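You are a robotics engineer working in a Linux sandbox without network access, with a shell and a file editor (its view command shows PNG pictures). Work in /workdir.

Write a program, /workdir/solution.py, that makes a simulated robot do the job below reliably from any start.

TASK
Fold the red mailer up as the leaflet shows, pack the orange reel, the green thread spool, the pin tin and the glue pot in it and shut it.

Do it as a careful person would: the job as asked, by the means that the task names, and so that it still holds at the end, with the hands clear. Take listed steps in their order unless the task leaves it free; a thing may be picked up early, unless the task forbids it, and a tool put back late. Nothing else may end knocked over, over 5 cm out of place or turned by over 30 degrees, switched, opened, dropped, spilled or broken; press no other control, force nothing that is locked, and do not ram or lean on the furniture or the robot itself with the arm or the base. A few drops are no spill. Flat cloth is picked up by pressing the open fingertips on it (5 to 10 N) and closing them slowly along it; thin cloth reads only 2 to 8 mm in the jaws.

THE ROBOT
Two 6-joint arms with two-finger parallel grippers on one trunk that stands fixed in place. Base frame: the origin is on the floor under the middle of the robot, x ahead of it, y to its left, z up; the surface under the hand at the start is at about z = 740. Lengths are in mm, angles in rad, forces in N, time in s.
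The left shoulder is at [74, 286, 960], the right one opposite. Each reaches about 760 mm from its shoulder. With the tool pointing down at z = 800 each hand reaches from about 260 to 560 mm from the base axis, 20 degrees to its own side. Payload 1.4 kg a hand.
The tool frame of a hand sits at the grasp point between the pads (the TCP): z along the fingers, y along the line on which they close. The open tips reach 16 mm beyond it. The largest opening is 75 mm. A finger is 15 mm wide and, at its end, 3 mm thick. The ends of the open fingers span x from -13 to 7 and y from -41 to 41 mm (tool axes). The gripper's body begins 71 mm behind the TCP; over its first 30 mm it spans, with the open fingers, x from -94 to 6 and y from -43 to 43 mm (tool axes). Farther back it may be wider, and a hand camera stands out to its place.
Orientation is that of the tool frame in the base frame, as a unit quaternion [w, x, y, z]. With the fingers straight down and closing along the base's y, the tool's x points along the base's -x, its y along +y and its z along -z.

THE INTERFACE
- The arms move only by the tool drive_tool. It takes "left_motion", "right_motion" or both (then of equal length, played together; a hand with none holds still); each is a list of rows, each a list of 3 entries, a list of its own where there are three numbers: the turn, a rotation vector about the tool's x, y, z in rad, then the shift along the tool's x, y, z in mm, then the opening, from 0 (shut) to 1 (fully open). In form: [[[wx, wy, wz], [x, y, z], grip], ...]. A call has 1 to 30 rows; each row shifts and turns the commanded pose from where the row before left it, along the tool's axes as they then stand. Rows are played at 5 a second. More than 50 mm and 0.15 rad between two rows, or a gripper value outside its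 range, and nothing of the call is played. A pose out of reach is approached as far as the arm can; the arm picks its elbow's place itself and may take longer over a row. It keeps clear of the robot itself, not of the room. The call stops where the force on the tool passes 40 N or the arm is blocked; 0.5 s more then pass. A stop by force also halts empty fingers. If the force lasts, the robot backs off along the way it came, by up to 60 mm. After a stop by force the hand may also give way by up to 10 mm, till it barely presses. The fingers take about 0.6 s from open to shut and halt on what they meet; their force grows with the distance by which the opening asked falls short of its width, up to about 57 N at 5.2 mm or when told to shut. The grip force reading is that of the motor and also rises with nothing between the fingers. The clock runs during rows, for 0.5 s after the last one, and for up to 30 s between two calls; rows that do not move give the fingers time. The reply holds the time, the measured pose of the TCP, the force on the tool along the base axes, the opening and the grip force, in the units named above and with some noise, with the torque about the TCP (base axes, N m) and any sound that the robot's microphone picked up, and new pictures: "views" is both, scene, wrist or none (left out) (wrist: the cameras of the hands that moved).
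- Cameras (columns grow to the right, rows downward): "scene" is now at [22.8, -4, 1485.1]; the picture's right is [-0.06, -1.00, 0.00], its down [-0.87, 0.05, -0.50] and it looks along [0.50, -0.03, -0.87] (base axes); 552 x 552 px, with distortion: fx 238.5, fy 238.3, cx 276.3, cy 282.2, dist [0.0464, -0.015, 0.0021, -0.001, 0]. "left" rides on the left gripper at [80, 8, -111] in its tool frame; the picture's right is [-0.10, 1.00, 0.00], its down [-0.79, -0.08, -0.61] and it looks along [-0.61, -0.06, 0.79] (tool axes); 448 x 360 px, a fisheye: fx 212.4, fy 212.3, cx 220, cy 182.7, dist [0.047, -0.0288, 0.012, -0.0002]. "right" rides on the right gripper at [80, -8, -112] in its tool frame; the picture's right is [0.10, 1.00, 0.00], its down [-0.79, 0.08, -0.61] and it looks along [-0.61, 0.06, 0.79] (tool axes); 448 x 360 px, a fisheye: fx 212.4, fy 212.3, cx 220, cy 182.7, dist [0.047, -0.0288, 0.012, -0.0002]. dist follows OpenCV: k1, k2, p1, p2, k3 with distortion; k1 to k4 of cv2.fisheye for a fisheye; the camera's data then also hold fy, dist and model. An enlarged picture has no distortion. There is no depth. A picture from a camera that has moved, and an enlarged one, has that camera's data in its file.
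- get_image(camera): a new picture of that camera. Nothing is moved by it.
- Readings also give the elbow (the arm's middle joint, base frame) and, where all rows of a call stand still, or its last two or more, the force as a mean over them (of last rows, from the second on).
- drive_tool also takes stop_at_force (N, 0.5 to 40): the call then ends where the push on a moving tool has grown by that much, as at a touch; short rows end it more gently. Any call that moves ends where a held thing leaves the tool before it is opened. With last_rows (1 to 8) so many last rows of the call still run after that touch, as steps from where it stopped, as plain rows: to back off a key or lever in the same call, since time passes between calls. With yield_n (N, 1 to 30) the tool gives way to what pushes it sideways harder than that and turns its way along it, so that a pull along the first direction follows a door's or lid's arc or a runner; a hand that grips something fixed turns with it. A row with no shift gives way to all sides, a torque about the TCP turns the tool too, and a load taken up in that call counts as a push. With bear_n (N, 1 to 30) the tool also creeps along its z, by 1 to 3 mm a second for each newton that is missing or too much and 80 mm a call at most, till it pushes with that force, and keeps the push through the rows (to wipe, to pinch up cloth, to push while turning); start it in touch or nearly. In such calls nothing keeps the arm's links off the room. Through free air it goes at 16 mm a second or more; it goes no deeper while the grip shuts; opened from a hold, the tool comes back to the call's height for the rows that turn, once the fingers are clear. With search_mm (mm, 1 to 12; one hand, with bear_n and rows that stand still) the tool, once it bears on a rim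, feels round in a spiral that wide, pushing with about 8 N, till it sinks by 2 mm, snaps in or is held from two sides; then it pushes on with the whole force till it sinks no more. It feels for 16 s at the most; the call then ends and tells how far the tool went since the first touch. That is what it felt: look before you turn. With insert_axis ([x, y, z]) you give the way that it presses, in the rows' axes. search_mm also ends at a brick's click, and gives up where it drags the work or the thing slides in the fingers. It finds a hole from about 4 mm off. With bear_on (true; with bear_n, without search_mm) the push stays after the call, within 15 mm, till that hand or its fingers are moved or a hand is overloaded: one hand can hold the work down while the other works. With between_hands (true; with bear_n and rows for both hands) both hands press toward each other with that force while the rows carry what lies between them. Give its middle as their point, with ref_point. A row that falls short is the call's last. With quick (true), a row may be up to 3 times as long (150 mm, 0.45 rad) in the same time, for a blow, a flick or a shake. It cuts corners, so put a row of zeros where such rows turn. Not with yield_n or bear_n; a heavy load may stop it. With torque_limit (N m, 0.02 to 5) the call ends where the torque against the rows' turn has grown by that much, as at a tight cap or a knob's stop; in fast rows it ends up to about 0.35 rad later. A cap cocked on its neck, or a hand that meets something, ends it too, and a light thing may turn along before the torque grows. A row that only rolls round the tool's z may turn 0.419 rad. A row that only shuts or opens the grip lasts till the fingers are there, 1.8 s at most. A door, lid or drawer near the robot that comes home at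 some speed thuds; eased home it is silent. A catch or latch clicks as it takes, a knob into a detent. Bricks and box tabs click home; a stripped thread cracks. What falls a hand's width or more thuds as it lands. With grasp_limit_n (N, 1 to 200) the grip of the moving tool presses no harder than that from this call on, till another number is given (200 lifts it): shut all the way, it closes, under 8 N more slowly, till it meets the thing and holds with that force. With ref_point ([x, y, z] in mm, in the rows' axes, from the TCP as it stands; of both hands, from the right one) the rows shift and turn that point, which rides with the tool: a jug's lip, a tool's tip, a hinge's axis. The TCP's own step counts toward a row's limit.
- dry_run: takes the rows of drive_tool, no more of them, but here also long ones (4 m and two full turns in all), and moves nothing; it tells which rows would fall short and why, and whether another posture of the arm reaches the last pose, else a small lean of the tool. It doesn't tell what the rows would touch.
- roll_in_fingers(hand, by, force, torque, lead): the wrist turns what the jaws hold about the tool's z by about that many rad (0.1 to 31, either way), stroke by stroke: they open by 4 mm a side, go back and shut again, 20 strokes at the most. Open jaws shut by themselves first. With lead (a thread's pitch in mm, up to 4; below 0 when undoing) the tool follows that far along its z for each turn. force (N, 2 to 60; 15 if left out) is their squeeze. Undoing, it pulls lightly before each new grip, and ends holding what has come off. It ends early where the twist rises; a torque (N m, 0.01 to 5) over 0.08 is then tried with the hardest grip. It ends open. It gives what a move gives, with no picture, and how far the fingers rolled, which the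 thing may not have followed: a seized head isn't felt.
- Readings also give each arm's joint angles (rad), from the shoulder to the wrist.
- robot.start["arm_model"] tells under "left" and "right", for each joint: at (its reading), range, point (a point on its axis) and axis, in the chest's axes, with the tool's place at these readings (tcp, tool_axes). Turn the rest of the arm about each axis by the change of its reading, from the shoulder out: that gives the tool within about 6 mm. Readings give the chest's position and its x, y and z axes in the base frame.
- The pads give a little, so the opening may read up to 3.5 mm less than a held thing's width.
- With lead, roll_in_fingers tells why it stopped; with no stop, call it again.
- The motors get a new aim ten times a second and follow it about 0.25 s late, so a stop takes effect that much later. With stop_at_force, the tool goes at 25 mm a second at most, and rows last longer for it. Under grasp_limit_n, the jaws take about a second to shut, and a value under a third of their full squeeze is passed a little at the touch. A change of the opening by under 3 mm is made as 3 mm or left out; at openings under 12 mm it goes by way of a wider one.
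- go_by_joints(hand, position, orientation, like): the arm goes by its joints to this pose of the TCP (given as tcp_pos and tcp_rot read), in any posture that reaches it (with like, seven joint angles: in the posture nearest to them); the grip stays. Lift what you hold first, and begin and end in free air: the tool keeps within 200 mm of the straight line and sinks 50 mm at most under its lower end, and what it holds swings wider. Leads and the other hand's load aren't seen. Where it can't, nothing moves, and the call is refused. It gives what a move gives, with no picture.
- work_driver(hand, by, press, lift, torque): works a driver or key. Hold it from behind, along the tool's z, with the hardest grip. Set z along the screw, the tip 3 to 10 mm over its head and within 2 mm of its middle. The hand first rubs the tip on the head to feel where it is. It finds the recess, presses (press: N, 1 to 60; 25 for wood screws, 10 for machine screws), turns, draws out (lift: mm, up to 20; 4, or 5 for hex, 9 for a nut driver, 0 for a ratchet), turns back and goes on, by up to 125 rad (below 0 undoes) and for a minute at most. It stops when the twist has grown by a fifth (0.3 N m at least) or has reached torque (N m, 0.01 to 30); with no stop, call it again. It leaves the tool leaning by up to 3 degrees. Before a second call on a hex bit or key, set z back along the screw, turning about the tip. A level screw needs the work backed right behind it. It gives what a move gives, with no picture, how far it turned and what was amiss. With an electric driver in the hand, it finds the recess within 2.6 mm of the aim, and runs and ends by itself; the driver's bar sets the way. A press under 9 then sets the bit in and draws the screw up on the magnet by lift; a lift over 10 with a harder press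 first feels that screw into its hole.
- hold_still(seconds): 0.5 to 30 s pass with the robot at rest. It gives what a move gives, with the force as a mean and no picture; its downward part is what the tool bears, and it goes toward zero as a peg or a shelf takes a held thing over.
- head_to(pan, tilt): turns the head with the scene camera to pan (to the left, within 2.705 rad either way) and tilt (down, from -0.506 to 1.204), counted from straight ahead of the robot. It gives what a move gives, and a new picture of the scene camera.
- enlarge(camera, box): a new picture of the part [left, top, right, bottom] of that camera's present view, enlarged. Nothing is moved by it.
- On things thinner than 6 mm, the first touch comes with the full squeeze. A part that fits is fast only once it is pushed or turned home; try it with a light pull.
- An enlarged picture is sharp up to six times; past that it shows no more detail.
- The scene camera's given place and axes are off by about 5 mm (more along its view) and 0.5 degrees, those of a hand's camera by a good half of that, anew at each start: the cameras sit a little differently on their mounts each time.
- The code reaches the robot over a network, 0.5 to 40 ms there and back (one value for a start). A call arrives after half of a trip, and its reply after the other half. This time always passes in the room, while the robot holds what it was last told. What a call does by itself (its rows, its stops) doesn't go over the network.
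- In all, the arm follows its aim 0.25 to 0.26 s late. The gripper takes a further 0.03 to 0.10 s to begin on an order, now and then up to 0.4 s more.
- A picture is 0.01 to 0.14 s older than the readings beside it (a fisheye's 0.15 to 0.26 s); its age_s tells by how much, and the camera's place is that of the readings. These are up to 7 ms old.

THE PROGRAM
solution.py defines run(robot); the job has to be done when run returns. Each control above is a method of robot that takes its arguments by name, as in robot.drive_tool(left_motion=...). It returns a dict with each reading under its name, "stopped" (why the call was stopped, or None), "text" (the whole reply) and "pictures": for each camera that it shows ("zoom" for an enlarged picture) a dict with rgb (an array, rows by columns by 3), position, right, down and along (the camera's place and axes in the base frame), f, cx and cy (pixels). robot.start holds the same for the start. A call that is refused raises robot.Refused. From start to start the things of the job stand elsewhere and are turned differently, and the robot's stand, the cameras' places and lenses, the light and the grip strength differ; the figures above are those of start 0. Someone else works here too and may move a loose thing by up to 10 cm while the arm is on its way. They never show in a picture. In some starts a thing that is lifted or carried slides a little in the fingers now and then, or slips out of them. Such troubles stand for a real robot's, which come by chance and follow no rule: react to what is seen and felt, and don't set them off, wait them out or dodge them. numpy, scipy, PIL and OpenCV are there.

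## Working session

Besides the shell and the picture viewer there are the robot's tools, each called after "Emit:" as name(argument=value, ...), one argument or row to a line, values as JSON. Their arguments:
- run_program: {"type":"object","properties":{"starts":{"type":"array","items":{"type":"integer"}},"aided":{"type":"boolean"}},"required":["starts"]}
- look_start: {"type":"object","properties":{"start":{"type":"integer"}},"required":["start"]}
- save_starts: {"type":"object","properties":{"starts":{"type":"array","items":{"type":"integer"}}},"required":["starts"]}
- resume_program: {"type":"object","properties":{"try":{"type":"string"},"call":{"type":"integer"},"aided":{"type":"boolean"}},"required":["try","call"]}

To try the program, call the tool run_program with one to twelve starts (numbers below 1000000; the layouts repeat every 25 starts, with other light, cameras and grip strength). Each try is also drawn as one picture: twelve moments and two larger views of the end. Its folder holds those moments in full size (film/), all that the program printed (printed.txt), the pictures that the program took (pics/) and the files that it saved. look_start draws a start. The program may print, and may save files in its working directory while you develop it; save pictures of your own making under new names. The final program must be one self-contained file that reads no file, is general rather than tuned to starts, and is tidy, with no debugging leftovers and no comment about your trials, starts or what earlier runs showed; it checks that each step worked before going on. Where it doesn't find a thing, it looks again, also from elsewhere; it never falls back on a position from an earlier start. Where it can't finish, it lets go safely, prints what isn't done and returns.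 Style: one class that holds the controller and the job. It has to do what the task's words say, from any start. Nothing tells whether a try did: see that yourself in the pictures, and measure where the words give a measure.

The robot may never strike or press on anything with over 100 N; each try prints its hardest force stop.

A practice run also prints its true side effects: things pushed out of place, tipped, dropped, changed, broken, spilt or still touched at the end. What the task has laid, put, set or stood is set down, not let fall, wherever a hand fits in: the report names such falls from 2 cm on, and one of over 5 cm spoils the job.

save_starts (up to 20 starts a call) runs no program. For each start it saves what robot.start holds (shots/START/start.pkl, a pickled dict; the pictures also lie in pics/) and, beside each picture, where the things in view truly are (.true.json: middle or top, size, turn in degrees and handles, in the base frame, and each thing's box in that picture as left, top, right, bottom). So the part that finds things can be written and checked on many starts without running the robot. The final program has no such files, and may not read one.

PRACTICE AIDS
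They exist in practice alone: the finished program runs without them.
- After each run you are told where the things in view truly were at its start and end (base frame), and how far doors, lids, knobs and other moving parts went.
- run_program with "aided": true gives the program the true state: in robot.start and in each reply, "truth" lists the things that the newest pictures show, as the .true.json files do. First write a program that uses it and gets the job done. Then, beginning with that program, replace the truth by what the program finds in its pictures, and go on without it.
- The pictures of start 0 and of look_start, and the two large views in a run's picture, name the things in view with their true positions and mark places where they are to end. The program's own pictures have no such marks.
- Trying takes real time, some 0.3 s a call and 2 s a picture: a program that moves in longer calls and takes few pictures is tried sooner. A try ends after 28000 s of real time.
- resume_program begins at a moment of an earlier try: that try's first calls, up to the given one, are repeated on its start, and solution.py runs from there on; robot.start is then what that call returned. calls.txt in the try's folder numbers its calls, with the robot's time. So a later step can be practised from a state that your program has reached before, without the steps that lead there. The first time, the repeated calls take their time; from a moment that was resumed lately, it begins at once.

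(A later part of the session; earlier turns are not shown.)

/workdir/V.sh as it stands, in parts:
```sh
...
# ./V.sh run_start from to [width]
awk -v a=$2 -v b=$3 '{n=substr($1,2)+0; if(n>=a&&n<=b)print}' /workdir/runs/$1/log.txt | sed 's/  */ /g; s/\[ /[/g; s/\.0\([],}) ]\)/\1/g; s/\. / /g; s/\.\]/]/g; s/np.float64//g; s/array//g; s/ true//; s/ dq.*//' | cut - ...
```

Emit:
run_program(
  starts=[208,214,217,218,219,220,221,222,223,225,226,227],
  aided=true,
)

```text
start 208: the program ran to its end; ended at 1497 s after 864 calls; force stops 1, the hardest at 40 N; side effects: none; picture: runs/092_start208/film.png
truly, at the start (base frame, mm): red mailer middle [436.0, 106.0, 741.0], turned -90.0 degrees; orange reel middle [599.0, 316.0, 748.0], turned -169.0 degrees; red mailer inside top [440.0, 106.0, 743.0], turned -90.0 degrees; green thread spool middle [366.0, 457.0, 753.0], turned 88.0 degrees; pin tin middle [590.0, -194.0, 748.0], turned 52.0 degrees; glue pot middle [357.0, -196.0, 753.0], turned 10.0 degrees; red mailer right front ear middle [351.0, -9.0, 741.0], turned to -0.0 degrees (shut 90.0, open 0.0); red mailer left front ear middle [351.0, 221.0, 741.0], turned to -0.0 degrees (shut 90.0, open 0.0); red mailer left outer wall middle [436.0, 229.0, 741.0], turned to -0.0 degrees (shut 90.0, open 0.0); red mailer front wall middle [350.0, 106.0, 741.0], turned to 0.0 degrees (shut 90.0, open 0.0); red mailer left wall top middle [436.0, 262.0, 741.0], turned to 0.0 degrees (shut 90.0, open 0.0); red mailer right wall top middle [436.0, -49.0, 741.0], turned to 0.0 degrees (shut 90.0, open 0.0); red mailer right inner wall middle [436.0, -82.0, 741.0], turned to 0.0 degrees (shut 90.0, open 0.0); red mailer left inner wall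 middle [435.0, 295.0, 741.0], turned to 0.0 degrees (shut 90.0, open 0.0); red mailer right outer wall middle [436.0, -17.0, 741.0], turned to -0.0 degrees (shut 90.0, open 0.0); red mailer left back ear middle [520.0, 221.0, 741.0], turned to 0.0 degrees (shut 90.0, open 0.0)
truly, at the end (base frame, mm): red mailer middle [407.0, -1.0, 741.0], turned -88.0 degrees; green thread spool middle [395.0, 18.0, 756.0], turned 46.0 degrees
truly, parts that move: red mailer right front ear turns from 90 (shut) to 0 (open) degrees: -0 at the start, -30.8 to 163.3 on the way, 89.5 at the end; red mailer left front ear turns from 90 (shut) to 0 (open) degrees: -0 at the start, -30.8 to 164 on the way, 89.5 at the end; red mailer left outer wall turns from 90 (shut) to 0 (open) degrees: -0 at the start, -0.1 to 90.5 on the way, 89.5 at the end; red mailer front wall turns from 90 (shut) to 0 (open) degrees: 0 at the start, -0.1 to 149.5 on the way, 89.2 at the end; red mailer left wall top turns from 90 (shut) to 0 (open) degrees: 0 at the start, 0 to 99.3 on the way, 89.6 at the end; red mailer right wall top turns from 90 (shut) to 0 (open) degrees: 0 at the start, -0.1 to 99.1 on the way, 87.5 at the end; red mailer right inner wall turns from 90 (shut) to 0 (open) degrees: 0 at the start, -1.4 to 110 on the way, 91.8 at the end; red mailer left inner wall turns from 90 (shut) to 0 (open) degrees: 0 at the start, -0.1 to 110.4 on the way, 89.7 at the end
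Setback: stopped in row 5 (right hand): the held thing left the tool; the commanded pose is now the measured one
Setback: stopped in row 4 (right hand): the force on the tool passed its limit at 40 N (the readings are from after the stop); the commanded pose is now the measured one
The mailer is folded, packed and shut.

start 214: the program ran to its end; ended at 1421 s after 833 calls; force stops 0; side effects: none; picture: runs/092_start214/film.png
truly, at the start (base frame, mm): red mailer middle [386.0, -66.0, 741.0], turned -84.0 degrees; orange reel middle [506.0, 219.0, 748.0], turned -11.0 degrees; red mailer inside top [390.0, -65.0, 743.0], turned -84.0 degrees; green thread spool middle [348.0, 288.0, 753.0], turned -95.0 degrees; pin tin middle [556.0, -287.0, 748.0], turned -102.0 degrees; glue pot middle [337.0, -383.0, 753.0], turned -166.0 degrees; red mailer left wall top middle [369.0, 89.0, 741.0], turned to 0.0 degrees (shut 90.0, open 0.0); red mailer left inner wall middle [366.0, 121.0, 741.0], turned to 0.0 degrees (shut 90.0, open 0.0); red mailer left front ear middle [289.0, 39.0, 741.0], turned to -0.0 degrees (shut 90.0, open 0.0); red mailer left outer wall middle [373.0, 56.0, 741.0], turned to -0.0 degrees (shut 90.0, open 0.0); red mailer left back ear middle [458.0, 57.0, 741.0], turned to 0.0 degrees (shut 90.0, open 0.0); red mailer right front ear middle [314.0, -189.0, 741.0], turned to -0.0 degrees (shut 90.0, open 0.0); red mailer front wall middle [301.0, -75.0, 741.0], turned to 0.0 degrees (shut 90.0, open 0.0); red mailer right outer wall middle [399.0, -188.0, 741.0], turned to -0.0 degrees (shut 90.0, open 0.0); red mailer right wall top middle [402.0, -221.0, 741.0], turned to 0.0 degrees (shut 90.0, open 0.0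); red mailer right inner wall middle [406.0, -253.0, 741.0], turned to 0.0 degrees (shut 90.0, open 0.0)
truly, at the end (base frame, mm): red mailer middle [404.0, -6.0, 741.0], turned -86.0 degrees; green thread spool middle [390.0, 17.0, 756.0], turned -109.0 degrees
truly, parts that move: red mailer left wall top turns from 90 (shut) to 0 (open) degrees: 0 at the start, -0.1 to 99.4 on the way, 88.7 at the end; red mailer left inner wall turns from 90 (shut) to 0 (open) degrees: 0 at the start, -0.1 to 108.8 on the way, 90.6 at the end; red mailer left front ear turns from 90 (shut) to 0 (open) degrees: -0 at the start, -27.9 to 166.1 on the way, 89.5 at the end; red mailer left outer wall turns from 90 (shut) to 0 (open) degrees: -0 at the start, -0 to 90.5 on the way, 89.5 at the end; red mailer left back ear turns from 90 (shut) to 0 (open) degrees: 0 at the start, -70.5 to 159.6 on the way, 89.5 at the end; red mailer right front ear turns from 90 (shut) to 0 (open) degrees: -0 at the start, -27.9 to 167.8 on the way, 89.5 at the end; red mailer front wall turns from 90 (shut) to 0 (open) degrees: 0 at the start, 0 to 148.6 on the way, 89.2 at the end; red mailer right outer wall turns from 90 (shut) to 0 (open) degrees: -0 at the start, -0 to 90.4 on the way, 89.5 at the end
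Setback: the orange reel is no longer where it was
Setback: a hand fell short of its way
The mailer is folded, packed and shut.

start 217: the program ran to its end; ended at 1334 s after 780 calls; force stops 0; side effects: none; picture: runs/092_start217/film.png
truly, at the start (base frame, mm): red mailer middle [452.0, -166.0, 741.0], turned -95.0 degrees; orange reel middle [600.0, 36.0, 748.0], turned -41.0 degrees; red mailer inside top [456.0, -166.0, 743.0], turned -95.0 degrees; green thread spool middle [654.0, 167.0, 753.0], turned -153.0 degrees; pin tin middle [576.0, -361.0, 748.0], turned -97.0 degrees; glue pot middle [476.0, -450.0, 753.0], turned -54.0 degrees; red mailer right inner wall middle [437.0, -353.0, 741.0], turned to 0.0 degrees (shut 90.0, open 0.0); red mailer right front ear middle [358.0, -273.0, 741.0], turned to -0.0 degrees (shut 90.0, open 0.0); red mailer right wall top middle [439.0, -321.0, 741.0], turned to 0.0 degrees (shut 90.0, open 0.0); red mailer right outer wall middle [442.0, -288.0, 741.0], turned to -0.0 degrees (shut 90.0, open 0.0); red mailer front wall middle [366.0, -159.0, 741.0], turned to 0.0 degrees (shut 90.0, open 0.0)
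truly, at the end (base frame, mm): red mailer middle [416.0, -14.0, 741.0], turned -88.0 degrees; green thread spool middle [398.0, 4.0, 756.0], turned -167.0 degrees
truly, parts that move: red mailer right inner wall turns from 90 (shut) to 0 (open) degrees: 0 at the start, -1 to 110.8 on the way, 90.4 at the end; red mailer right front ear turns from 90 (shut) to 0 (open) degrees: -0 at the start, -31.1 to 163.4 on the way, 89.5 at the end; red mailer right wall top turns from 90 (shut) to 0 (open) degrees: 0 at the start, -0.1 to 99.3 on the way, 88.9 at the end; red mailer right outer wall turns from 90 (shut) to 0 (open) degrees: -0 at the start, -0 to 90.5 on the way, 89.5 at the end; red mailer front wall turns from 90 (shut) to 0 (open) degrees: 0 at the start, 0 to 149.5 on the way, 89.1 at the end; red mailer right back ear turns from 90 (shut) to 0 (open) degrees: 0 at the start, -73.4 to 166.8 on the way, 89.5 at the end; red mailer right lid wing turns from 90 (shut) to 0 (open) degrees: 0 at the start, 0 to 172 on the way, 91.5 at the end; red mailer left front ear turns from 90 (shut) to 0 (open) degrees: -0 at the start, -31.1 to 163.6 on the way, 89.5 at the end
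Setback: the orange reel is no longer where it was
Setback: a hand fell short of its way
The mailer is folded, packed and shut.

start 218: the program ran to its end; ended at 1476 s after 843 calls; force stops 2, the hardest at 40 N; side effects: none; picture: runs/092_start218/film.png
truly, at the start (base frame, mm): red mailer middle [498.0, -161.0, 741.0], turned 66.0 degrees; orange reel middle [488.0, 201.0, 748.0], turned -167.0 degrees; red mailer inside top [495.0, -159.0, 743.0], turned 66.0 degrees; green thread spool middle [523.0, 111.0, 753.0], turned -72.0 degrees; pin tin middle [413.0, -429.0, 748.0], turned 74.0 degrees; glue pot middle [701.0, -281.0, 753.0], turned -92.0 degrees; red mailer left lid wing middle [300.0, -185.0, 741.0], turned to 0.0 degrees (shut 90.0, open 0.0); red mailer left back ear middle [374.0, -231.0, 741.0], turned to 0.0 degrees (shut 90.0, open 0.0); red mailer left wall top middle [434.0, -303.0, 741.0], turned to 0.0 degrees (shut 90.0, open 0.0); red mailer left outer wall middle [448.0, -273.0, 741.0], turned to -0.0 degrees (shut 90.0, open 0.0); red mailer left inner wall middle [421.0, -332.0, 741.0], turned to 0.0 degrees (shut 90.0, open 0.0); red mailer lid middle [343.0, -91.0, 741.0], turned to -0.0 degrees (shut 90.0, open 0.0); red mailer back wall middle [420.0, -125.0, 741.0], turned to -0.0 degrees (shut 90.0, open 0.0); red mailer tuck flap middle [269.0, -58.0, 741.0], turned to -0.0 degrees (shut 90.0, open 0.0); red mailer left front ear middle [528.0, -300.0, 741.0], turned to -0.0 degrees (shut 90.0, open 0.0); red mailer right lid wing middle [385.0, 4.0, 741.0], turned to 0.0 degrees (shut 90.0, open 0.0)
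truly, at the end (base frame, mm): red mailer middle [421.0, 0.0, 741.0], turned -87.0 degrees; green thread spool middle [404.0, 18.0, 756.0], turned -55.0 degrees
truly, parts that move: red mailer left lid wing turns from 90 (shut) to 0 (open) degrees: 0 at the start, 0 to 172 on the way, 92.9 at the end; red mailer left back ear turns from 90 (shut) to 0 (open) degrees: 0 at the start, -75.2 to 165.7 on the way, 89.5 at the end; red mailer left wall top turns from 90 (shut) to 0 (open) degrees: 0 at the start, 0 to 98.4 on the way, 88.7 at the end; red mailer left outer wall turns from 90 (shut) to 0 (open) degrees: -0 at the start, -0 to 90.4 on the way, 89.5 at the end; red mailer left inner wall turns from 90 (shut) to 0 (open) degrees: 0 at the start, -2.6 to 111 on the way, 90.6 at the end; red mailer lid turns from 90 (shut) to 0 (open) degrees: -0 at the start, -8.3 to 91.2 on the way, 91.2 at the end; red mailer back wall turns from 90 (shut) to 0 (open) degrees: -0 at the start, -0 to 161.9 on the way, 91.2 at the end; red mailer tuck flap turns from 90 (shut) to 0 (open) degrees: -0 at the start, -0 to 118.1 on the way, 88.3 at the end
Setback: stopped in row 4 (left hand): the force on the tool passed its limit at 40 N (the readings are from after the stop); the commanded pose is now the measured one
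Setback: stopped in row 4 (left hand): the force on the tool passed its limit at 40 N (the readings are from after the stop); the commanded pose is now the measured one
The mailer is folded, packed and shut.

start 219: the program ran to its end; ended at 1255 s after 730 calls; force stops 1, the hardest at 40 N; side effects: none; picture: runs/092_start219/film.png
truly, at the start (base frame, mm): red mailer middle [475.0, -85.0, 741.0], turned 148.0 degrees; orange reel middle [380.0, 207.0, 748.0], turned -32.0 degrees; red mailer inside top [473.0, -88.0, 743.0], turned 148.0 degrees; green thread spool middle [501.0, 142.0, 753.0], turned -46.0 degrees; pin tin middle [408.0, -482.0, 748.0], turned 101.0 degrees; glue pot middle [608.0, -337.0, 753.0], turned -127.0 degrees; red mailer right inner wall middle [316.0, 16.0, 741.0], turned to 0.0 degrees (shut 90.0, open 0.0); red mailer right wall top middle [343.0, -1.0, 741.0], turned to 0.0 degrees (shut 90.0, open 0.0); red mailer right front ear middle [423.0, 48.0, 741.0], turned to -0.0 degrees (shut 90.0, open 0.0); red mailer right outer wall middle [371.0, -19.0, 741.0], turned to -0.0 degrees (shut 90.0, open 0.0); red mailer right lid wing middle [296.0, -174.0, 741.0], turned to 0.0 degrees (shut 90.0, open 0.0); red mailer right back ear middle [333.0, -95.0, 741.0], turned to 0.0 degrees (shut 90.0, open 0.0); red mailer lid middle [384.0, -229.0, 741.0], turned to -0.0 degrees (shut 90.0, open 0.0); red mailer tuck flap middle [340.0, -297.0, 741.0], turned to -0.0 degrees (shut 90.0, open 0.0); red mailer back wall middle [429.0, -158.0, 741.0], turned to -0.0 degrees (shut 90.0, open 0.0); red mailer front wall middle [521.0, -13.0, 741.0], turned to 0.0 degrees (shut 90.0, open 0.0)
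truly, at the end (base frame, mm): red mailer middle [412.0, 3.0, 741.0], turned -87.0 degrees; green thread spool middle [397.0, 23.0, 756.0], turned -27.0 degrees
truly, parts that move: red mailer right inner wall turns from 90 (shut) to 0 (open) degrees: 0 at the start, -0.2 to 109.2 on the way, 89.4 at the end; red mailer right wall top turns from 90 (shut) to 0 (open) degrees: 0 at the start, -0.2 to 99.2 on the way, 89.9 at the end; red mailer right front ear turns from 90 (shut) to 0 (open) degrees: -0 at the start, -41.8 to 168.4 on the way, 89.5 at the end; red mailer right outer wall turns from 90 (shut) to 0 (open) degrees: -0 at the start, -0 to 90.5 on the way, 89.5 at the end; red mailer right lid wing turns from 90 (shut) to 0 (open) degrees: 0 at the start, 0 to 172 on the way, 90.9 at the end; red mailer right back ear turns from 90 (shut) to 0 (open) degrees: 0 at the start, -69.4 to 161.2 on the way, 89.5 at the end; red mailer lid turns from 90 (shut) to 0 (open) degrees: -0 at the start, -8.9 to 91.2 on the way, 91.2 at the end; red mailer tuck flap turns from 90 (shut) to 0 (open) degrees: -0 at the start, -0 to 116.7 on the way, 88.4 at the end
Setback: stopped in row 1 (left hand): the force on the tool passed its limit at 40 N (the readings are from after the stop); the commanded pose is now the measured one
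The mailer is folded, packed and shut.

start 220: the program ran to its end; ended at 1378 s after 774 calls; force stops 0; side effects: none; picture: runs/092_start220/film.png
truly, at the start (base frame, mm): red mailer middle [521.0, 46.0, 741.0], turned 146.0 degrees; orange reel middle [313.0, 358.0, 748.0], turned 40.0 degrees; red mailer inside top [519.0, 42.0, 743.0], turned 146.0 degrees; green thread spool middle [298.0, 229.0, 753.0], turned -120.0 degrees; pin tin middle [404.0, -301.0, 748.0], turned -32.0 degrees; glue pot middle [549.0, -244.0, 753.0], turned 87.0 degrees; red mailer right inner wall middle [366.0, 151.0, 741.0], turned to 0.0 degrees (shut 90.0, open 0.0); red mailer right wall top middle [392.0, 133.0, 741.0], turned to 0.0 degrees (shut 90.0, open 0.0); red mailer right outer wall middle [419.0, 115.0, 741.0], turned to -0.0 degrees (shut 90.0, open 0.0); red mailer right back ear middle [379.0, 40.0, 741.0], turned to 0.0 degrees (shut 90.0, open 0.0); red mailer right front ear middle [474.0, 180.0, 741.0], turned to -0.0 degrees (shut 90.0, open 0.0); red mailer right lid wing middle [339.0, -38.0, 741.0], turned to 0.0 degrees (shut 90.0, open 0.0); red mailer back wall middle [473.0, -26.0, 741.0], turned to -0.0 degrees (shut 90.0, open 0.0); red mailer front wall middle [569.0, 117.0, 741.0], turned to 0.0 degrees (shut 90.0, open 0.0); red mailer lid middle [425.0, -95.0, 741.0], turned to -0.0 degrees (shut 90.0, open 0.0); red mailer tuck flap middle [380.0, -162.0, 741.0], turned to -0.0 degrees (shut 90.0, open 0.0)
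truly, at the end (base frame, mm): red mailer middle [419.0, 3.0, 741.0], turned -88.0 degrees; green thread spool middle [402.0, 22.0, 756.0], turned -20.0 degrees
truly, parts that move: red mailer right inner wall turns from 90 (shut) to 0 (open) degrees: 0 at the start, -0.1 to 106.6 on the way, 90.3 at the end; red mailer right wall top turns from 90 (shut) to 0 (open) degrees: 0 at the start, -0.1 to 98.8 on the way, 89 at the end; red mailer right outer wall turns from 90 (shut) to 0 (open) degrees: -0 at the start, -0 to 90.4 on the way, 89.5 at the end; red mailer right back ear turns from 90 (shut) to 0 (open) degrees: 0 at the start, -64.6 to 159.8 on the way, 89.5 at the end; red mailer right front ear turns from 90 (shut) to 0 (open) degrees: -0 at the start, -31.7 to 166 on the way, 89.5 at the end; red mailer right lid wing turns from 90 (shut) to 0 (open) degrees: 0 at the start, 0 to 172 on the way, 93.2 at the end; red mailer back wall turns from 90 (shut) to 0 (open) degrees: -0 at the start, -0 to 159.4 on the way, 91.3 at the end; red mailer front wall turns from 90 (shut) to 0 (open) degrees: 0 at the start, -0.1 to 149.7 on the way, 89.1 at the end
Setback: the green thread spool is no longer where it was
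The mailer is folded, packed and shut.

start 221: the program ran to its end; ended at 1343 s after 776 calls; force stops 0; side effects: none; picture: runs/092_start221/film.png
truly, at the start (base frame, mm): red mailer middle [395.0, 3.0, 741.0], turned -121.0 degrees; orange reel middle [348.0, 242.0, 748.0], turned -162.0 degrees; red mailer inside top [398.0, 1.0, 743.0], turned -121.0 degrees; green thread spool middle [626.0, 183.0, 753.0], turned 173.0 degrees; pin tin middle [640.0, -233.0, 748.0], turned -152.0 degrees; glue pot middle [578.0, -406.0, 753.0], turned 153.0 degrees; red mailer right inner wall middle [296.0, -158.0, 741.0], turned to 0.0 degrees (shut 90.0, open 0.0); red mailer left front ear middle [382.0, 145.0, 741.0], turned to -0.0 degrees (shut 90.0, open 0.0); red mailer right wall top middle [313.0, -130.0, 741.0], turned to 0.0 degrees (shut 90.0, open 0.0); red mailer left inner wall middle [493.0, 163.0, 741.0], turned to 0.0 degrees (shut 90.0, open 0.0); red mailer right back ear middle [407.0, -139.0, 741.0], turned to 0.0 degrees (shut 90.0, open 0.0); red mailer left wall top middle [476.0, 136.0, 741.0], turned to 0.0 degrees (shut 90.0, open 0.0); red mailer right outer wall middle [330.0, -102.0, 741.0], turned to -0.0 degrees (shut 90.0, open 0.0); red mailer right lid wing middle [487.0, -175.0, 741.0], turned to 0.0 degrees (shut 90.0, open 0.0)
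truly, at the end (base frame, mm): red mailer middle [411.0, -5.0, 741.0], turned -87.0 degrees; green thread spool middle [397.0, 14.0, 756.0], turned -170.0 degrees
truly, parts that move: red mailer right inner wall turns from 90 (shut) to 0 (open) degrees: 0 at the start, -0.1 to 110.2 on the way, 90.5 at the end; red mailer left front ear turns from 90 (shut) to 0 (open) degrees: -0 at the start, -31.8 to 164.6 on the way, 89.5 at the end; red mailer right wall top turns from 90 (shut) to 0 (open) degrees: 0 at the start, -0.1 to 99.1 on the way, 88.8 at the end; red mailer left inner wall turns from 90 (shut) to 0 (open) degrees: 0 at the start, -1.2 to 111.8 on the way, 91.9 at the end; red mailer right back ear turns from 90 (shut) to 0 (open) degrees: 0 at the start, -73 to 166.4 on the way, 89.5 at the end; red mailer left wall top turns from 90 (shut) to 0 (open) degrees: 0 at the start, 0 to 99.1 on the way, 87.4 at the end; red mailer right outer wall turns from 90 (shut) to 0 (open) degrees: -0 at the start, -0 to 90.5 on the way, 89.5 at the end; red mailer right lid wing turns from 90 (shut) to 0 (open) degrees: 0 at the start, 0 to 172 on the way, 93.1 at the end
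Setback: stopped in row 9 (right hand): the held thing left the tool; the commanded pose is now the measured one
The mailer is folded, packed and shut.

start 222: the program ran to its end; ended at 1240 s after 713 calls; force stops 0; side effects: none; picture: runs/092_start222/film.png
truly, at the start (base frame, mm): red mailer middle [473.0, -121.0, 741.0], turned -131.0 degrees; orange reel middle [453.0, 323.0, 748.0], turned -130.0 degrees; red mailer inside top [476.0, -124.0, 743.0], turned -131.0 degrees; green thread spool middle [383.0, 176.0, 753.0], turned -59.0 degrees; pin tin middle [345.0, -474.0, 748.0], turned 64.0 degrees; glue pot middle [466.0, -423.0, 753.0], turned 100.0 degrees; red mailer right inner wall middle [350.0, -263.0, 741.0], turned to 0.0 degrees (shut 90.0, open 0.0); red mailer right wall top middle [371.0, -239.0, 741.0], turned to 0.0 degrees (shut 90.0, open 0.0); red mailer right outer wall middle [393.0, -214.0, 741.0], turned to -0.0 degrees (shut 90.0, open 0.0); red mailer right back ear middle [462.0, -263.0, 741.0], turned to 0.0 degrees (shut 90.0, open 0.0); red mailer right front ear middle [334.0, -152.0, 741.0], turned to -0.0 degrees (shut 90.0, open 0.0); red mailer right lid wing middle [535.0, -311.0, 741.0], turned to 0.0 degrees (shut 90.0, open 0.0); red mailer back wall middle [539.0, -177.0, 741.0], turned to -0.0 degrees (shut 90.0, open 0.0); red mailer lid middle [602.0, -233.0, 741.0], turned to -0.0 degrees (shut 90.0, open 0.0); red mailer front wall middle [409.0, -65.0, 741.0], turned to 0.0 degrees (shut 90.0, open 0.0); red mailer tuck flap middle [663.0, -286.0, 741.0], turned to -0.0 degrees (shut 90.0, open 0.0)
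truly, at the end (base frame, mm): red mailer middle [417.0, 3.0, 741.0], turned -86.0 degrees; green thread spool middle [401.0, 24.0, 756.0], turned -34.0 degrees
truly, parts that move: red mailer right inner wall turns from 90 (shut) to 0 (open) degrees: 0 at the start, -0.1 to 108.9 on the way, 92.3 at the end; red mailer right wall top turns from 90 (shut) to 0 (open) degrees: 0 at the start, -0.2 to 98.2 on the way, 87 at the end; red mailer right outer wall turns from 90 (shut) to 0 (open) degrees: -0 at the start, -0 to 90.5 on the way, 89.5 at the end; red mailer right back ear turns from 90 (shut) to 0 (open) degrees: 0 at the start, -74.1 to 165.1 on the way, 89.5 at the end; red mailer right front ear turns from 90 (shut) to 0 (open) degrees: -0 at the start, -30.5 to 162.4 on the way, 89.5 at the end; red mailer right lid wing turns from 90 (shut) to 0 (open) degrees: 0 at the start, 0 to 172 on the way, 92.3 at the end; red mailer back wall turns from 90 (shut) to 0 (open) degrees: -0 at the start, -0 to 161.8 on the way, 91.1 at the end; red mailer lid turns from 90 (shut) to 0 (open) degrees: -0 at the start, -8.3 to 91.3 on the way, 91.3 at the end
The mailer is folded, packed and shut.

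start 223: the program ran to its end; ended at 1359 s after 778 calls; force stops 0; side effects: none; picture: runs/092_start223/film.png
truly, at the start (base frame, mm): red mailer middle [438.0, -148.0, 741.0], turned -71.0 degrees; orange reel middle [340.0, 304.0, 748.0], turned 55.0 degrees; red mailer inside top [442.0, -146.0, 743.0], turned -71.0 degrees; green thread spool middle [448.0, 196.0, 753.0], turned 31.0 degrees; pin tin middle [453.0, -434.0, 748.0], turned -78.0 degrees; glue pot middle [672.0, -258.0, 753.0], turned 111.0 degrees; red mailer front wall middle [357.0, -175.0, 741.0], turned to 0.0 degrees (shut 90.0, open 0.0); red mailer right front ear middle [395.0, -284.0, 741.0], turned to -0.0 degrees (shut 90.0, open 0.0); red mailer left inner wall middle [377.0, 30.0, 741.0], turned to 0.0 degrees (shut 90.0, open 0.0); red mailer left front ear middle [321.0, -66.0, 741.0], turned to -0.0 degrees (shut 90.0, open 0.0); red mailer left wall top middle [388.0, 0.0, 741.0], turned to 0.0 degrees (shut 90.0, open 0.0); red mailer left outer wall middle [398.0, -31.0, 741.0], turned to -0.0 degrees (shut 90.0, open 0.0); red mailer right outer wall middle [477.0, -264.0, 741.0], turned to -0.0 degrees (shut 90.0, open 0.0); red mailer right wall top middle [488.0, -295.0, 741.0], turned to 0.0 degrees (shut 90.0, open 0.0); red mailer right inner wall middle [498.0, -326.0, 741.0], turned to 0.0 degrees (shut 90.0, open 0.0); red mailer back wall middle [519.0, -120.0, 741.0], turned to -0.0 degrees (shut 90.0, open 0.0)
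truly, at the end (base frame, mm): red mailer middle [410.0, -1.0, 741.0], turned -85.0 degrees; green thread spool middle [394.0, 21.0, 756.0], turned 48.0 degrees
truly, parts that move: red mailer front wall turns from 90 (shut) to 0 (open) degrees: 0 at the start, 0 to 149.6 on the way, 89.2 at the end; red mailer right front ear turns from 90 (shut) to 0 (open) degrees: -0 at the start, -31.1 to 165.1 on the way, 89.5 at the end; red mailer left inner wall turns from 90 (shut) to 0 (open) degrees: 0 at the start, -0.1 to 108 on the way, 90.2 at the end; red mailer left front ear turns from 90 (shut) to 0 (open) degrees: -0 at the start, -31.1 to 163.1 on the way, 89.5 at the end; red mailer left wall top turns from 90 (shut) to 0 (open) degrees: 0 at the start, -0.2 to 98.8 on the way, 89.1 at the end; red mailer left outer wall turns from 90 (shut) to 0 (open) degrees: -0 at the start, -0 to 90.5 on the way, 89.5 at the end; red mailer right outer wall turns from 90 (shut) to 0 (open) degrees: -0 at the start, -0 to 90.5 on the way, 89.5 at the end; red mailer right wall top turns from 90 (shut) to 0 (open) degrees: 0 at the start, -0.1 to 98.9 on the way, 88.2 at the end
The mailer is folded, packed and shut.

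start 225: the program ran to its end; ended at 1821 s after 1058 calls; force stops 1, the hardest at 40 N; side effects: none; picture: runs/092_start225/film.png
truly, at the start (base frame, mm): red mailer middle [451.0, -97.0, 741.0], turned -70.0 degrees; orange reel middle [391.0, 200.0, 748.0], turned 45.0 degrees; red mailer inside top [455.0, -96.0, 743.0], turned -70.0 degrees; green thread spool middle [435.0, 292.0, 753.0], turned -106.0 degrees; pin tin middle [441.0, -368.0, 748.0], turned -40.0 degrees; glue pot middle [523.0, -369.0, 753.0], turned 74.0 degrees; red mailer right front ear middle [410.0, -234.0, 741.0], turned to -0.0 degrees (shut 90.0, open 0.0); red mailer left front ear middle [332.0, -18.0, 741.0], turned to -0.0 degrees (shut 90.0, open 0.0); red mailer left inner wall middle [387.0, 80.0, 741.0], turned to 0.0 degrees (shut 90.0, open 0.0); red mailer left wall top middle [398.0, 50.0, 741.0], turned to 0.0 degrees (shut 90.0, open 0.0); red mailer left outer wall middle [409.0, 19.0, 741.0], turned to -0.0 degrees (shut 90.0, open 0.0); red mailer front wall middle [370.0, -126.0, 741.0], turned to 0.0 degrees (shut 90.0, open 0.0); red mailer right outer wall middle [493.0, -213.0, 741.0], turned to -0.0 degrees (shut 90.0, open 0.0); red mailer right wall top middle [504.0, -243.0, 741.0], turned to 0.0 degrees (shut 90.0, open 0.0); red mailer right inner wall middle [515.0, -274.0, 741.0], turned to 0.0 degrees (shut 90.0, open 0.0); red mailer left back ear middle [492.0, 40.0, 741.0], turned to 0.0 degrees (shut 90.0, open 0.0)
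truly, at the end (base frame, mm): red mailer middle [335.0, -122.0, 741.0], turned -49.0 degrees; orange reel middle [390.0, -142.0, 751.0], turned 111.0 degrees; red mailer inside top [338.0, -119.0, 743.0], turned -49.0 degrees; green thread spool middle [314.0, -106.0, 756.0], turned -81.0 degrees; pin tin middle [366.0, -168.0, 762.0], turned -36.0 degrees; glue pot middle [328.0, -65.0, 756.0], turned 146.0 degrees; red mailer right front ear middle [371.0, -210.0, 769.0], turned to 89.5 degrees (shut 90.0, open 0.0); red mailer right lid wing middle [394.0, -181.0, 833.0], turned to 88.2 degrees (shut 90.0, open 0.0); red mailer right wall top middle [395.0, -190.0, 801.0], turned to 89.2 degrees (shut 90.0, open 0.0); red mailer tuck flap middle [310.0, -144.0, 882.0], turned to 69.7 degrees (shut 90.0, open 0.0); red mailer right outer wall middle [397.0, -192.0, 771.0], turned to 89.5 degrees (shut 90.0, open 0.0); red mailer front wall middle [293.0, -159.0, 771.0], turned to 90.6 degrees (shut 90.0, open 0.0); red mailer right inner wall middle [392.0, -187.0, 772.0], turned to 90.1 degrees (shut 90.0, open 0.0); leaflet middle [643.0, 401.0, 873.0], turned -88.0 degrees; red mailer lid middle [353.0, -107.0, 845.0], turned to 34.7 degrees (shut 90.0, open 0.0); red mailer left lid wing middle [286.0, -58.0, 833.0], turned to 92.2 degrees (shut 90.0, open 0.0)
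truly, parts that move: red mailer right front ear turns from 90 (shut) to 0 (open) degrees: -0 at the start, -39.4 to 164.2 on the way, 89.5 at the end; red mailer left front ear turns from 90 (shut) to 0 (open) degrees: -0 at the start, -39.4 to 162.1 on the way, 89.5 at the end; red mailer left inner wall turns from 90 (shut) to 0 (open) degrees: 0 at the start, 0 to 109.9 on the way, 91 at the end; red mailer left wall top turns from 90 (shut) to 0 (open) degrees: 0 at the start, -0.2 to 98.8 on the way, 88.3 at the end; red mailer left outer wall turns from 90 (shut) to 0 (open) degrees: -0 at the start, -0 to 90.5 on the way, 89.5 at the end; red mailer front wall turns from 90 (shut) to 0 (open) degrees: 0 at the start, 0 to 151.7 on the way, 90.6 at the end; red mailer right outer wall turns from 90 (shut) to 0 (open) degrees: -0 at the start, -0 to 90.5 on the way, 89.5 at the end; red mailer right wall top turns from 90 (shut) to 0 (open) degrees: 0 at the start, -0.1 to 98 on the way, 89.2 at the end
Setback: stopped in row 8 (right hand): the force on the tool passed its limit at 40 N (the readings are from after the stop); the commanded pose is now the measured one
Setback: stopped in row 4 (right hand): the held thing left the tool; the commanded pose is now the measured one
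Setback: the grip missed the pin tin
Setback: the green thread spool is no longer where it was
Setback: stopped in row 18 (right hand): the arm was blocked; the commanded pose is now the measured one
Setback: stopped in row 18 (right hand): the arm was blocked; the commanded pose is now the measured one
Setback: a hand fell short of its way
Setback: stopped in row 18 (right hand): the arm was blocked; the commanded pose is now the measured one
Setback: a hand fell short of its way
Setback: stopped in row 18 (right hand): the arm was blocked; the commanded pose is now the measured one
Not done: shutting the lid

start 226: the program ran to its end; ended at 1432 s after 824 calls; force stops 0; side effects: none; picture: runs/092_start226/film.png
truly, at the start (base frame, mm): red mailer middle [479.0, -229.0, 741.0], turned -32.0 degrees; orange reel middle [315.0, -1.0, 748.0], turned -70.0 degrees; red mailer inside top [481.0, -226.0, 743.0], turned -32.0 degrees; green thread spool middle [376.0, 106.0, 753.0], turned -172.0 degrees; pin tin middle [357.0, -501.0, 748.0], turned 108.0 degrees; glue pot middle [519.0, -448.0, 753.0], turned 169.0 degrees; red mailer left front ear middle [336.0, -240.0, 741.0], turned to -0.0 degrees (shut 90.0, open 0.0); red mailer left inner wall middle [319.0, -129.0, 741.0], turned to 0.0 degrees (shut 90.0, open 0.0); red mailer front wall middle [433.0, -302.0, 741.0], turned to 0.0 degrees (shut 90.0, open 0.0); red mailer left wall top middle [347.0, -147.0, 741.0], turned to 0.0 degrees (shut 90.0, open 0.0); red mailer left back ear middle [426.0, -97.0, 741.0], turned to 0.0 degrees (shut 90.0, open 0.0); red mailer left outer wall middle [374.0, -164.0, 741.0], turned to -0.0 degrees (shut 90.0, open 0.0); red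 mailer left lid wing middle [482.0, -29.0, 741.0], turned to 0.0 degrees (shut 90.0, open 0.0); red mailer right front ear middle [531.0, -362.0, 741.0], turned to -0.0 degrees (shut 90.0, open 0.0); red mailer back wall middle [524.0, -156.0, 741.0], turned to -0.0 degrees (shut 90.0, open 0.0); red mailer right outer wall middle [583.0, -295.0, 741.0], turned to -0.0 degrees (shut 90.0, open 0.0)
truly, at the end (base frame, mm): red mailer middle [411.0, -3.0, 741.0], turned -88.0 degrees; green thread spool middle [399.0, 17.0, 756.0], turned -152.0 degrees
truly, parts that move: red mailer left front ear turns from 90 (shut) to 0 (open) degrees: -0 at the start, -37.3 to 169.2 on the way, 89.5 at the end; red mailer left inner wall turns from 90 (shut) to 0 (open) degrees: 0 at the start, -0.1 to 109.2 on the way, 90.1 at the end; red mailer front wall turns from 90 (shut) to 0 (open) degrees: 0 at the start, 0 to 151.1 on the way, 89.2 at the end; red mailer left wall top turns from 90 (shut) to 0 (open) degrees: 0 at the start, -0.1 to 99.2 on the way, 89.2 at the end; red mailer left back ear turns from 90 (shut) to 0 (open) degrees: 0 at the start, -61.7 to 161.3 on the way, 89.5 at the end; red mailer left outer wall turns from 90 (shut) to 0 (open) degrees: -0 at the start, -0 to 90.5 on the way, 89.5 at the end; red mailer left lid wing turns from 90 (shut) to 0 (open) degrees: 0 at the start, 0 to 172 on the way, 90.9 at the end; red mailer right front ear turns from 90 (shut) to 0 (open) degrees: -0 at the start, -37.3 to 164.3 on the way, 89.5 at the end
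Setback: a hand fell short of its way
The mailer is folded, packed and shut.

start 227: the program ran to its end; ended at 1396 s after 809 calls; force stops 0; side effects: none; picture: runs/092_start227/film.png
truly, at the start (base frame, mm): red mailer middle [475.0, -39.0, 741.0], turned 80.0 degrees; orange reel middle [267.0, 203.0, 748.0], turned -173.0 degrees; red mailer inside top [471.0, -38.0, 743.0], turned 80.0 degrees; green thread spool middle [379.0, 257.0, 753.0], turned 112.0 degrees; pin tin middle [363.0, -286.0, 748.0], turned 83.0 degrees; glue pot middle [577.0, -236.0, 753.0], turned 164.0 degrees; red mailer left back ear middle [372.0, -137.0, 741.0], turned to 0.0 degrees (shut 90.0, open 0.0); red mailer right lid wing middle [324.0, 93.0, 741.0], turned to 0.0 degrees (shut 90.0, open 0.0); red mailer right back ear middle [412.0, 89.0, 741.0], turned to 0.0 degrees (shut 90.0, open 0.0); red mailer left inner wall middle [442.0, -224.0, 741.0], turned to 0.0 degrees (shut 90.0, open 0.0); red mailer left lid wing middle [288.0, -111.0, 741.0], turned to 0.0 degrees (shut 90.0, open 0.0); red mailer left wall top middle [448.0, -193.0, 741.0], turned to 0.0 degrees (shut 90.0, open 0.0); red mailer left outer wall middle [454.0, -160.0, 741.0], turned to -0.0 degrees (shut 90.0, open 0.0); red mailer right inner wall middle [508.0, 146.0, 741.0], turned to 0.0 degrees (shut 90.0, open 0.0); red mailer right wall top middle [502.0, 114.0, 741.0], turned to 0.0 degrees (shut 90.0, open 0.0); red mailer right outer wall middle [497.0, 82.0, 741.0], turned to -0.0 degrees (shut 90.0, open 0.0)
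truly, at the end (base frame, mm): red mailer middle [404.0, -9.0, 741.0], turned -87.0 degrees; green thread spool middle [386.0, 17.0, 756.0], turned 130.0 degrees
truly, parts that move: red mailer left back ear turns from 90 (shut) to 0 (open) degrees: 0 at the start, -72.4 to 161 on the way, 89.5 at the end; red mailer right lid wing turns from 90 (shut) to 0 (open) degrees: 0 at the start, 0 to 172 on the way, 94.3 at the end; red mailer right back ear turns from 90 (shut) to 0 (open) degrees: 0 at the start, -72.4 to 167.1 on the way, 89.5 at the end; red mailer left inner wall turns from 90 (shut) to 0 (open) degrees: 0 at the start, 0 to 110.2 on the way, 90.7 at the end; red mailer left lid wing turns from 90 (shut) to 0 (open) degrees: 0 at the start, 0 to 172 on the way, 91.9 at the end; red mailer left wall top turns from 90 (shut) to 0 (open) degrees: 0 at the start, 0 to 99.5 on the way, 88.6 at the end; red mailer left outer wall turns from 90 (shut) to 0 (open) degrees: -0 at the start, -0 to 90.5 on the way, 89.5 at the end; red mailer right inner wall turns from 90 (shut) to 0 (open) degrees: 0 at the start, -0.1 to 111.8 on the way, 90.9 at the end
Setback: a hand fell short of its way
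The mailer is folded, packed and shut.
```

```bash
cd /workdir && for s in 214 217 226 227 218 219; do echo "=== $s"; grep -B4 "SETBACK a hand\|SETBACK stopped" runs/092_start$s/log.txt | sed 's/  */ /g; s/\[ /[/g' | cut -c1-230; done
```

```text
=== 214
#157 !! right hand out of reach, approached as far as the arm can: row 8 (row 8: the arm would meet the robot's body; short by 5.0 mm and 0.052 rad)
#157 !! margin ['left', 'right'] -0.29
#158 !! margin ['left', 'right'] -0.37
#159 !! left hand out of reach, approached as far as the arm can: row 11 (row 11: the arm can't take that pose from this posture; short by 11.0 mm and 0.0 rad)
#159 == SETBACK a hand fell short of its way
=== 217
#142 !! right hand out of reach, approached as far as the arm can: row 13 (row 13: the arm would meet the robot's body; short by 3.0 mm and 0.052 rad)
#142 !! margin ['left', 'right'] -0.1
#143 !! margin ['left', 'right'] -0.3
#145 !! right hand out of reach, approached as far as the arm can: row 20 (row 20: joint 4 at its end (1 is at the shoulder); short by 22.0 mm and 0.087 rad)
#145 == SETBACK a hand fell short of its way
=== 226
#145 !! right hand out of reach, approached as far as the arm can: row 10 (row 10: the arm would meet the robot's body; short by 3.0 mm and 0.0 rad)
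#145 !! margin ['left', 'right'] -0.18
#146 !! margin ['left', 'right'] -0.34
#147 !! right hand out of reach, approached as far as the arm can: row 10 (row 10: the arm would meet the robot's body; short by 27.0 mm and 0.105 rad)
#147 == SETBACK a hand fell short of its way
=== 227
#120 survey [476.6 -38.2 80.1] {} 214 0.98 0.016 | true [475.0, -39.0] 80.0 t0 
#136 | true [415.0, 27.0] 165.0 t0 
#136 !! margin ['left', 'right'] -0.11
#137 !! left hand out of reach, approached as far as the arm can: row 10 (row 10: the arm would meet the robot's body; short by 14.0 mm and 0.017 rad)
#137 == SETBACK a hand fell short of its way
=== 218
#474 follow [1.9 -1.3 0.1] lead [0. 0. 0.] | true [408.0, 3.0] -88.0 t0 riw=89 row=90 rbe=90 rfre=90 leiw=3 rwt=90 bw=88 frw=88 lewt=20
#475 follow [-3.4 3.2 1.6] lead [-0.9 0.7 -0.1] | true [408.0, 3.0] -88.0 t0 riw=89 row=90 rbe=90 leiw=3 rfre=90 rwt=90 bw=88 frw=88 lewt=20
#476 follow [-5. -0. -0.3] lead [0.7 -0.9 -0.9] | true [408.0, 3.0] -88.0 t0 riw=89 leiw=3 row=90 rbe=90 rfre=90 rwt=90 bw=88 frw=88 lewt=20
#477 !! stopped in row 4 (left hand): the force on the tool passed its limit at 40 N (the readings are from after the stop); the commanded pose is now the measured one
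#477 == SETBACK stopped in row 4 (left hand): the force on the tool passed its limit at 40 N (the readings are from after the stop); the commanded pose is now the measured one
--
#510 follow [2.1 -2.5 -0.2] lead [0. 0. 0.] | true [408.0, 3.0] -88.0 t0 riw=89 row=90 rbe=90 rfre=90 leiw=2 rwt=90 bw=89 frw=88 lewt=21
#511 follow [-2.7 4.6 1.3] lead [-1. 1.2 0.1] | true [408.0, 3.0] -88.0 t0 riw=89 row=90 rbe=90 leiw=2 rfre=90 rwt=90 bw=89 frw=88 lewt=21
#512 follow [-2.9 -2. -0.4] lead [0.3 -1.1 -0.5] | true [408.0, 3.0] -88.0 t0 riw=89 leiw=2 row=90 rbe=90 rfre=90 rwt=90 bw=89 frw=88 lewt=21
#513 !! stopped in row 4 (left hand): the force on the tool passed its limit at 40 N (the readings are from after the stop); the commanded pose is now the measured one
#513 == SETBACK stopped in row 4 (left hand): the force on the tool passed its limit at 40 N (the readings are from after the stop); the commanded pose is now the measured one
=== 219
#594 pack orange reel {'heading': 15, 'turned': 15, 'tilt': 44, 'past': 5, 'width': 54, 'ease': np.float64(24.216359441991713)}
#597 hand sees 0.96 [16.2 4. 0. ]
#600 pick l [-346.9 2.2 6.7] e [1.8 -4.5 -1.9] F [2.4 -9.3 10.2] w 75.0
#601 !! stopped in row 1 (left hand): the force on the tool passed its limit at 40 N (the readings are from after the stop); the commanded pose is now the measured one
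#601 == SETBACK stopped in row 1 (left hand): the force on the tool passed its limit at 40 N (the readings are from after the stop); the commanded pose is now the measured one
```

```bash
cd /workdir && for s in 208 221; do echo "=== $s"; grep -B7 -A14 "SETBACK stopped" runs/092_start$s/log.txt | sed 's/  */ /g; s/\[ /[/g; s/array//g; s/np.float64//g' | cut -c1-170; done
```

```text
=== 208
#85 spot glue pot 0.94 (([410.2, -406.2]), 'err', ([3.2, -1.2]), '')
#86 spot pin tin 0.89 (([592.1, -192.6]), 'err', ([2.1, 1.4]), 4.0)
#86 aside pin tin {'heading': 56, 'turned': 360, 'tilt': 30, 'past': 4, 'width': 38, 'ease': (25.0)} [515. -415. 740.] -90
#89 hand sees 0.88 [-1.3 0.9 0. ]
#92 pick r [298.2 158.2 8.6] e [1.7 2. 0.2] F [1.7 1. 2.6] w 74.2
#93 width 37.0 55.5
#94 !! stopped in row 5 (right hand): the held thing left the tool; the commanded pose is now the measured one
#94 == SETBACK stopped in row 5 (right hand): the held thing left the tool; the commanded pose is now the measured one
#95 == | true [436.0, 106.0] -90.0 t0 
#100 == failed | true [436.0, 106.0] -90.0 t0 
#101 table edge 295.0 y -680.0 745.0
#101 lane (-380, (355.2768789960047))
#102 spot pin tin 0.9 (([590.4, -193.9]), 'err', ([2.4, 1.1]), 2.0)
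#103 spot orange reel 0.83 (([444. , 382.4]), 'err', ([1. , 2.4]), '')
#104 spot glue pot 0.94 (([410.1, -406.2]), 'err', ([3.1, -1.2]), '')
#105 spot green thread spool 0.72 (([366.3, 458.7]), 'err', ([0.3, 1.7]), '')
#106 spot green thread spool 0.72 (([366.5, 458.8]), 'err', ([0.5, 1.8]), '')
#107 spot glue pot 0.93 (([410.3, -406.4]), 'err', ([3.3, -1.4]), '')
#108 spot orange reel 0.83 (([443.9, 382.6]), 'err', ([0.9, 2.6]), '')
#109 spot pin tin 0.9 (([590.4, -194. ]), 'err', ([2.4, 1. ]), 2.0)
#109 aside pin tin {'heading': -28, 'turned': 270, 'tilt': 30, 'past': 4, 'width': 56, 'ease': (25.0)} [515. -415. 740.] 0
#112 hand sees 0.89 [-1.7 -5.5 0. ]
--
#125 cage [[-148, -63], [103, 119]] 11 13 0.13055229030554938 [400.7 50.5 -165. ]
#129 survey [435.9 107.4 -89.7] {} 195 1.0 0.019 | true [436.0, 106.0] -90.0 t0 
#144 | true [393.0, 51.0] -167.0 t0 
#149 survey [396.9 53.4 -166.2] {} 240 0.98 0.013 | true [396.0, 53.0] -166.0 t0 
#149 cage [[0, -109], [-103, 119]] 3 3 0.16716862224923323 [400. 30. -180.]
#152 survey [397. 53.3 -166.2] {} 192 0.96 0.013 | true [396.0, 53.0] -166.0 t0 
#155 !! stopped in row 4 (right hand): the force on the tool passed its limit at 40 N (the readings are from after the stop); the commanded pose is now the measured one
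#155 == SETBACK stopped in row 4 (right hand): the force on the tool passed its limit at 40 N (the readings are from after the stop); the commanded pose is now the measur
#156 == | true [362.0, 17.0] -154.0 t0 
#160 !! astray l [-2.3 -481. 180.3] e [4.9 -2.2 -9.7] F [5.8 5.1 -2.5] w 74.8 dq [-19 -18 57 -51 -6 -42]
#167 survey [362.5 17.7 -153.4] {'flap': 1} 224 0.96 0.011 | true [362.0, 17.0] -154.0 t0 
#168 survey [362.4 17.7 -153.4] {'flap': 1} 228 0.98 0.011 | true [362.0, 17.0] -154.0 t0 
#168 == failed | true [362.0, 17.0] -154.0 t0 
#169 survey [362.4 17.8 -153.4] {} 229 0.99 0.011 | true [362.0, 17.0] -154.0 t0 
#169 cage [[-148, -63], [83, 227]] 4 5 0.16542039064732558 [390.4 28.1 -173.3]
#172 survey [362.5 17.8 -153.4] {} 187 0.96 0.01 | true [362.0, 17.0] -154.0 t0 
#180 | true [381.0, 34.0] -170.0 t0 
#185 survey [385.6 39.2 -169.9] {} 226 0.95 0.01 | true [385.0, 39.0] -170.0 t0 
#185 cage [[0, -109], [-103, 119]] 3 3 0.18205946632456493 [400. 30. -180.]
#188 survey [385.7 39.1 -169.9] {} 180 0.95 0.011 | true [385.0, 39.0] -170.0 t0 
#195 | true [402.0, 24.0] -178.0 t0 
#200 survey [403.5 24.9 -177.7] {} 229 0.97 0.012 | true [403.0, 24.0] -178.0 t0 
=== 221
#604 spot pin tin 0.0 None
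#605 spot pin tin 0.86 (([412.6, -405.3]), 'err', ([2.6, -1.3]), 3.0)
#605 pack pin tin {'heading': 4, 'turned': 90, 'tilt': 33, 'past': 17, 'width': 56, 'ease': (25.0)}
#608 hand sees 0.92 [-1.8 -0.7 0. ]
#611 pick r [407.3 15.8 8.5] e [1.7 -1. -0.2] F [2.1 0.3 3.1] w 75.0
#612 width 55.0 59.9
#614 !! stopped in row 9 (right hand): the held thing left the tool; the commanded pose is now the measured one
#614 == SETBACK stopped in row 9 (right hand): the held thing left the tool; the commanded pose is now the measured one
#615 == | true [414.0, 3.0] -90.0 t0 rfre=90 rwt=89 row=90 riw=90 rbe=90 rliw=93 frw=90 bw=89 tfl=30
#620 == failed | true [414.0, 3.0] -90.0 t0 
#621 survey [415. 2.6 -90.1] {'back': 88} 170 0.76 0.027 | true [414.0, 3.0] -90.0 t0 
#621 spot pin tin 0.0 None
#622 spot pin tin 0.0 None
#623 spot pin tin 0.85 (([371.4, -240.4]), 'err', ([2.4, -1.4]), 5.0)
#623 pack pin tin {'heading': 10, 'turned': 90, 'tilt': 33, 'past': 17, 'width': 56, 'ease': (16.3563490190991)}
#626 hand sees 0.93 [1.2 0.8 0. ]
#629 pick r [241. -26.3 7.5] e [1.4 -0.3 0.2] F [1.2 0.8 4.1] w 75.0
#630 width 55.7 59.6
#633 survey [415. 2.5 -90.1] {} 166 0.74 0.026 | true [414.0, 3.0] -90.0 t0 rfre=90 rwt=89 row=90 riw=90 rbe=90 rliw=93 frw=90 bw=89 tfl=30
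#635 entry| true [414.0, 3.0] -90.0 t0 frw=90 bw=89 riw=90 rfre=90 row=90 rwt=89 rbe=90 leiw=92 lefre=90 leow=90 r [8.5 -9.6 14.4] e [0.5 -2.6 -1.6] F [-1.3 0.5 2.3] w 55
#637 | true [414.0, 3.0] -90.0 t0 frw=90 riw=90 bw=89 rfre=90 row=90 rwt=89 rbe=90 leiw=92 lefre=90 leow=90
#637 set [385.0, -10.0, 752.0] r [14.8 -8.8 10.5] e [-1.2 -1.8 0.5] F [-1.4 -0.1 4.2] w 55.2
```

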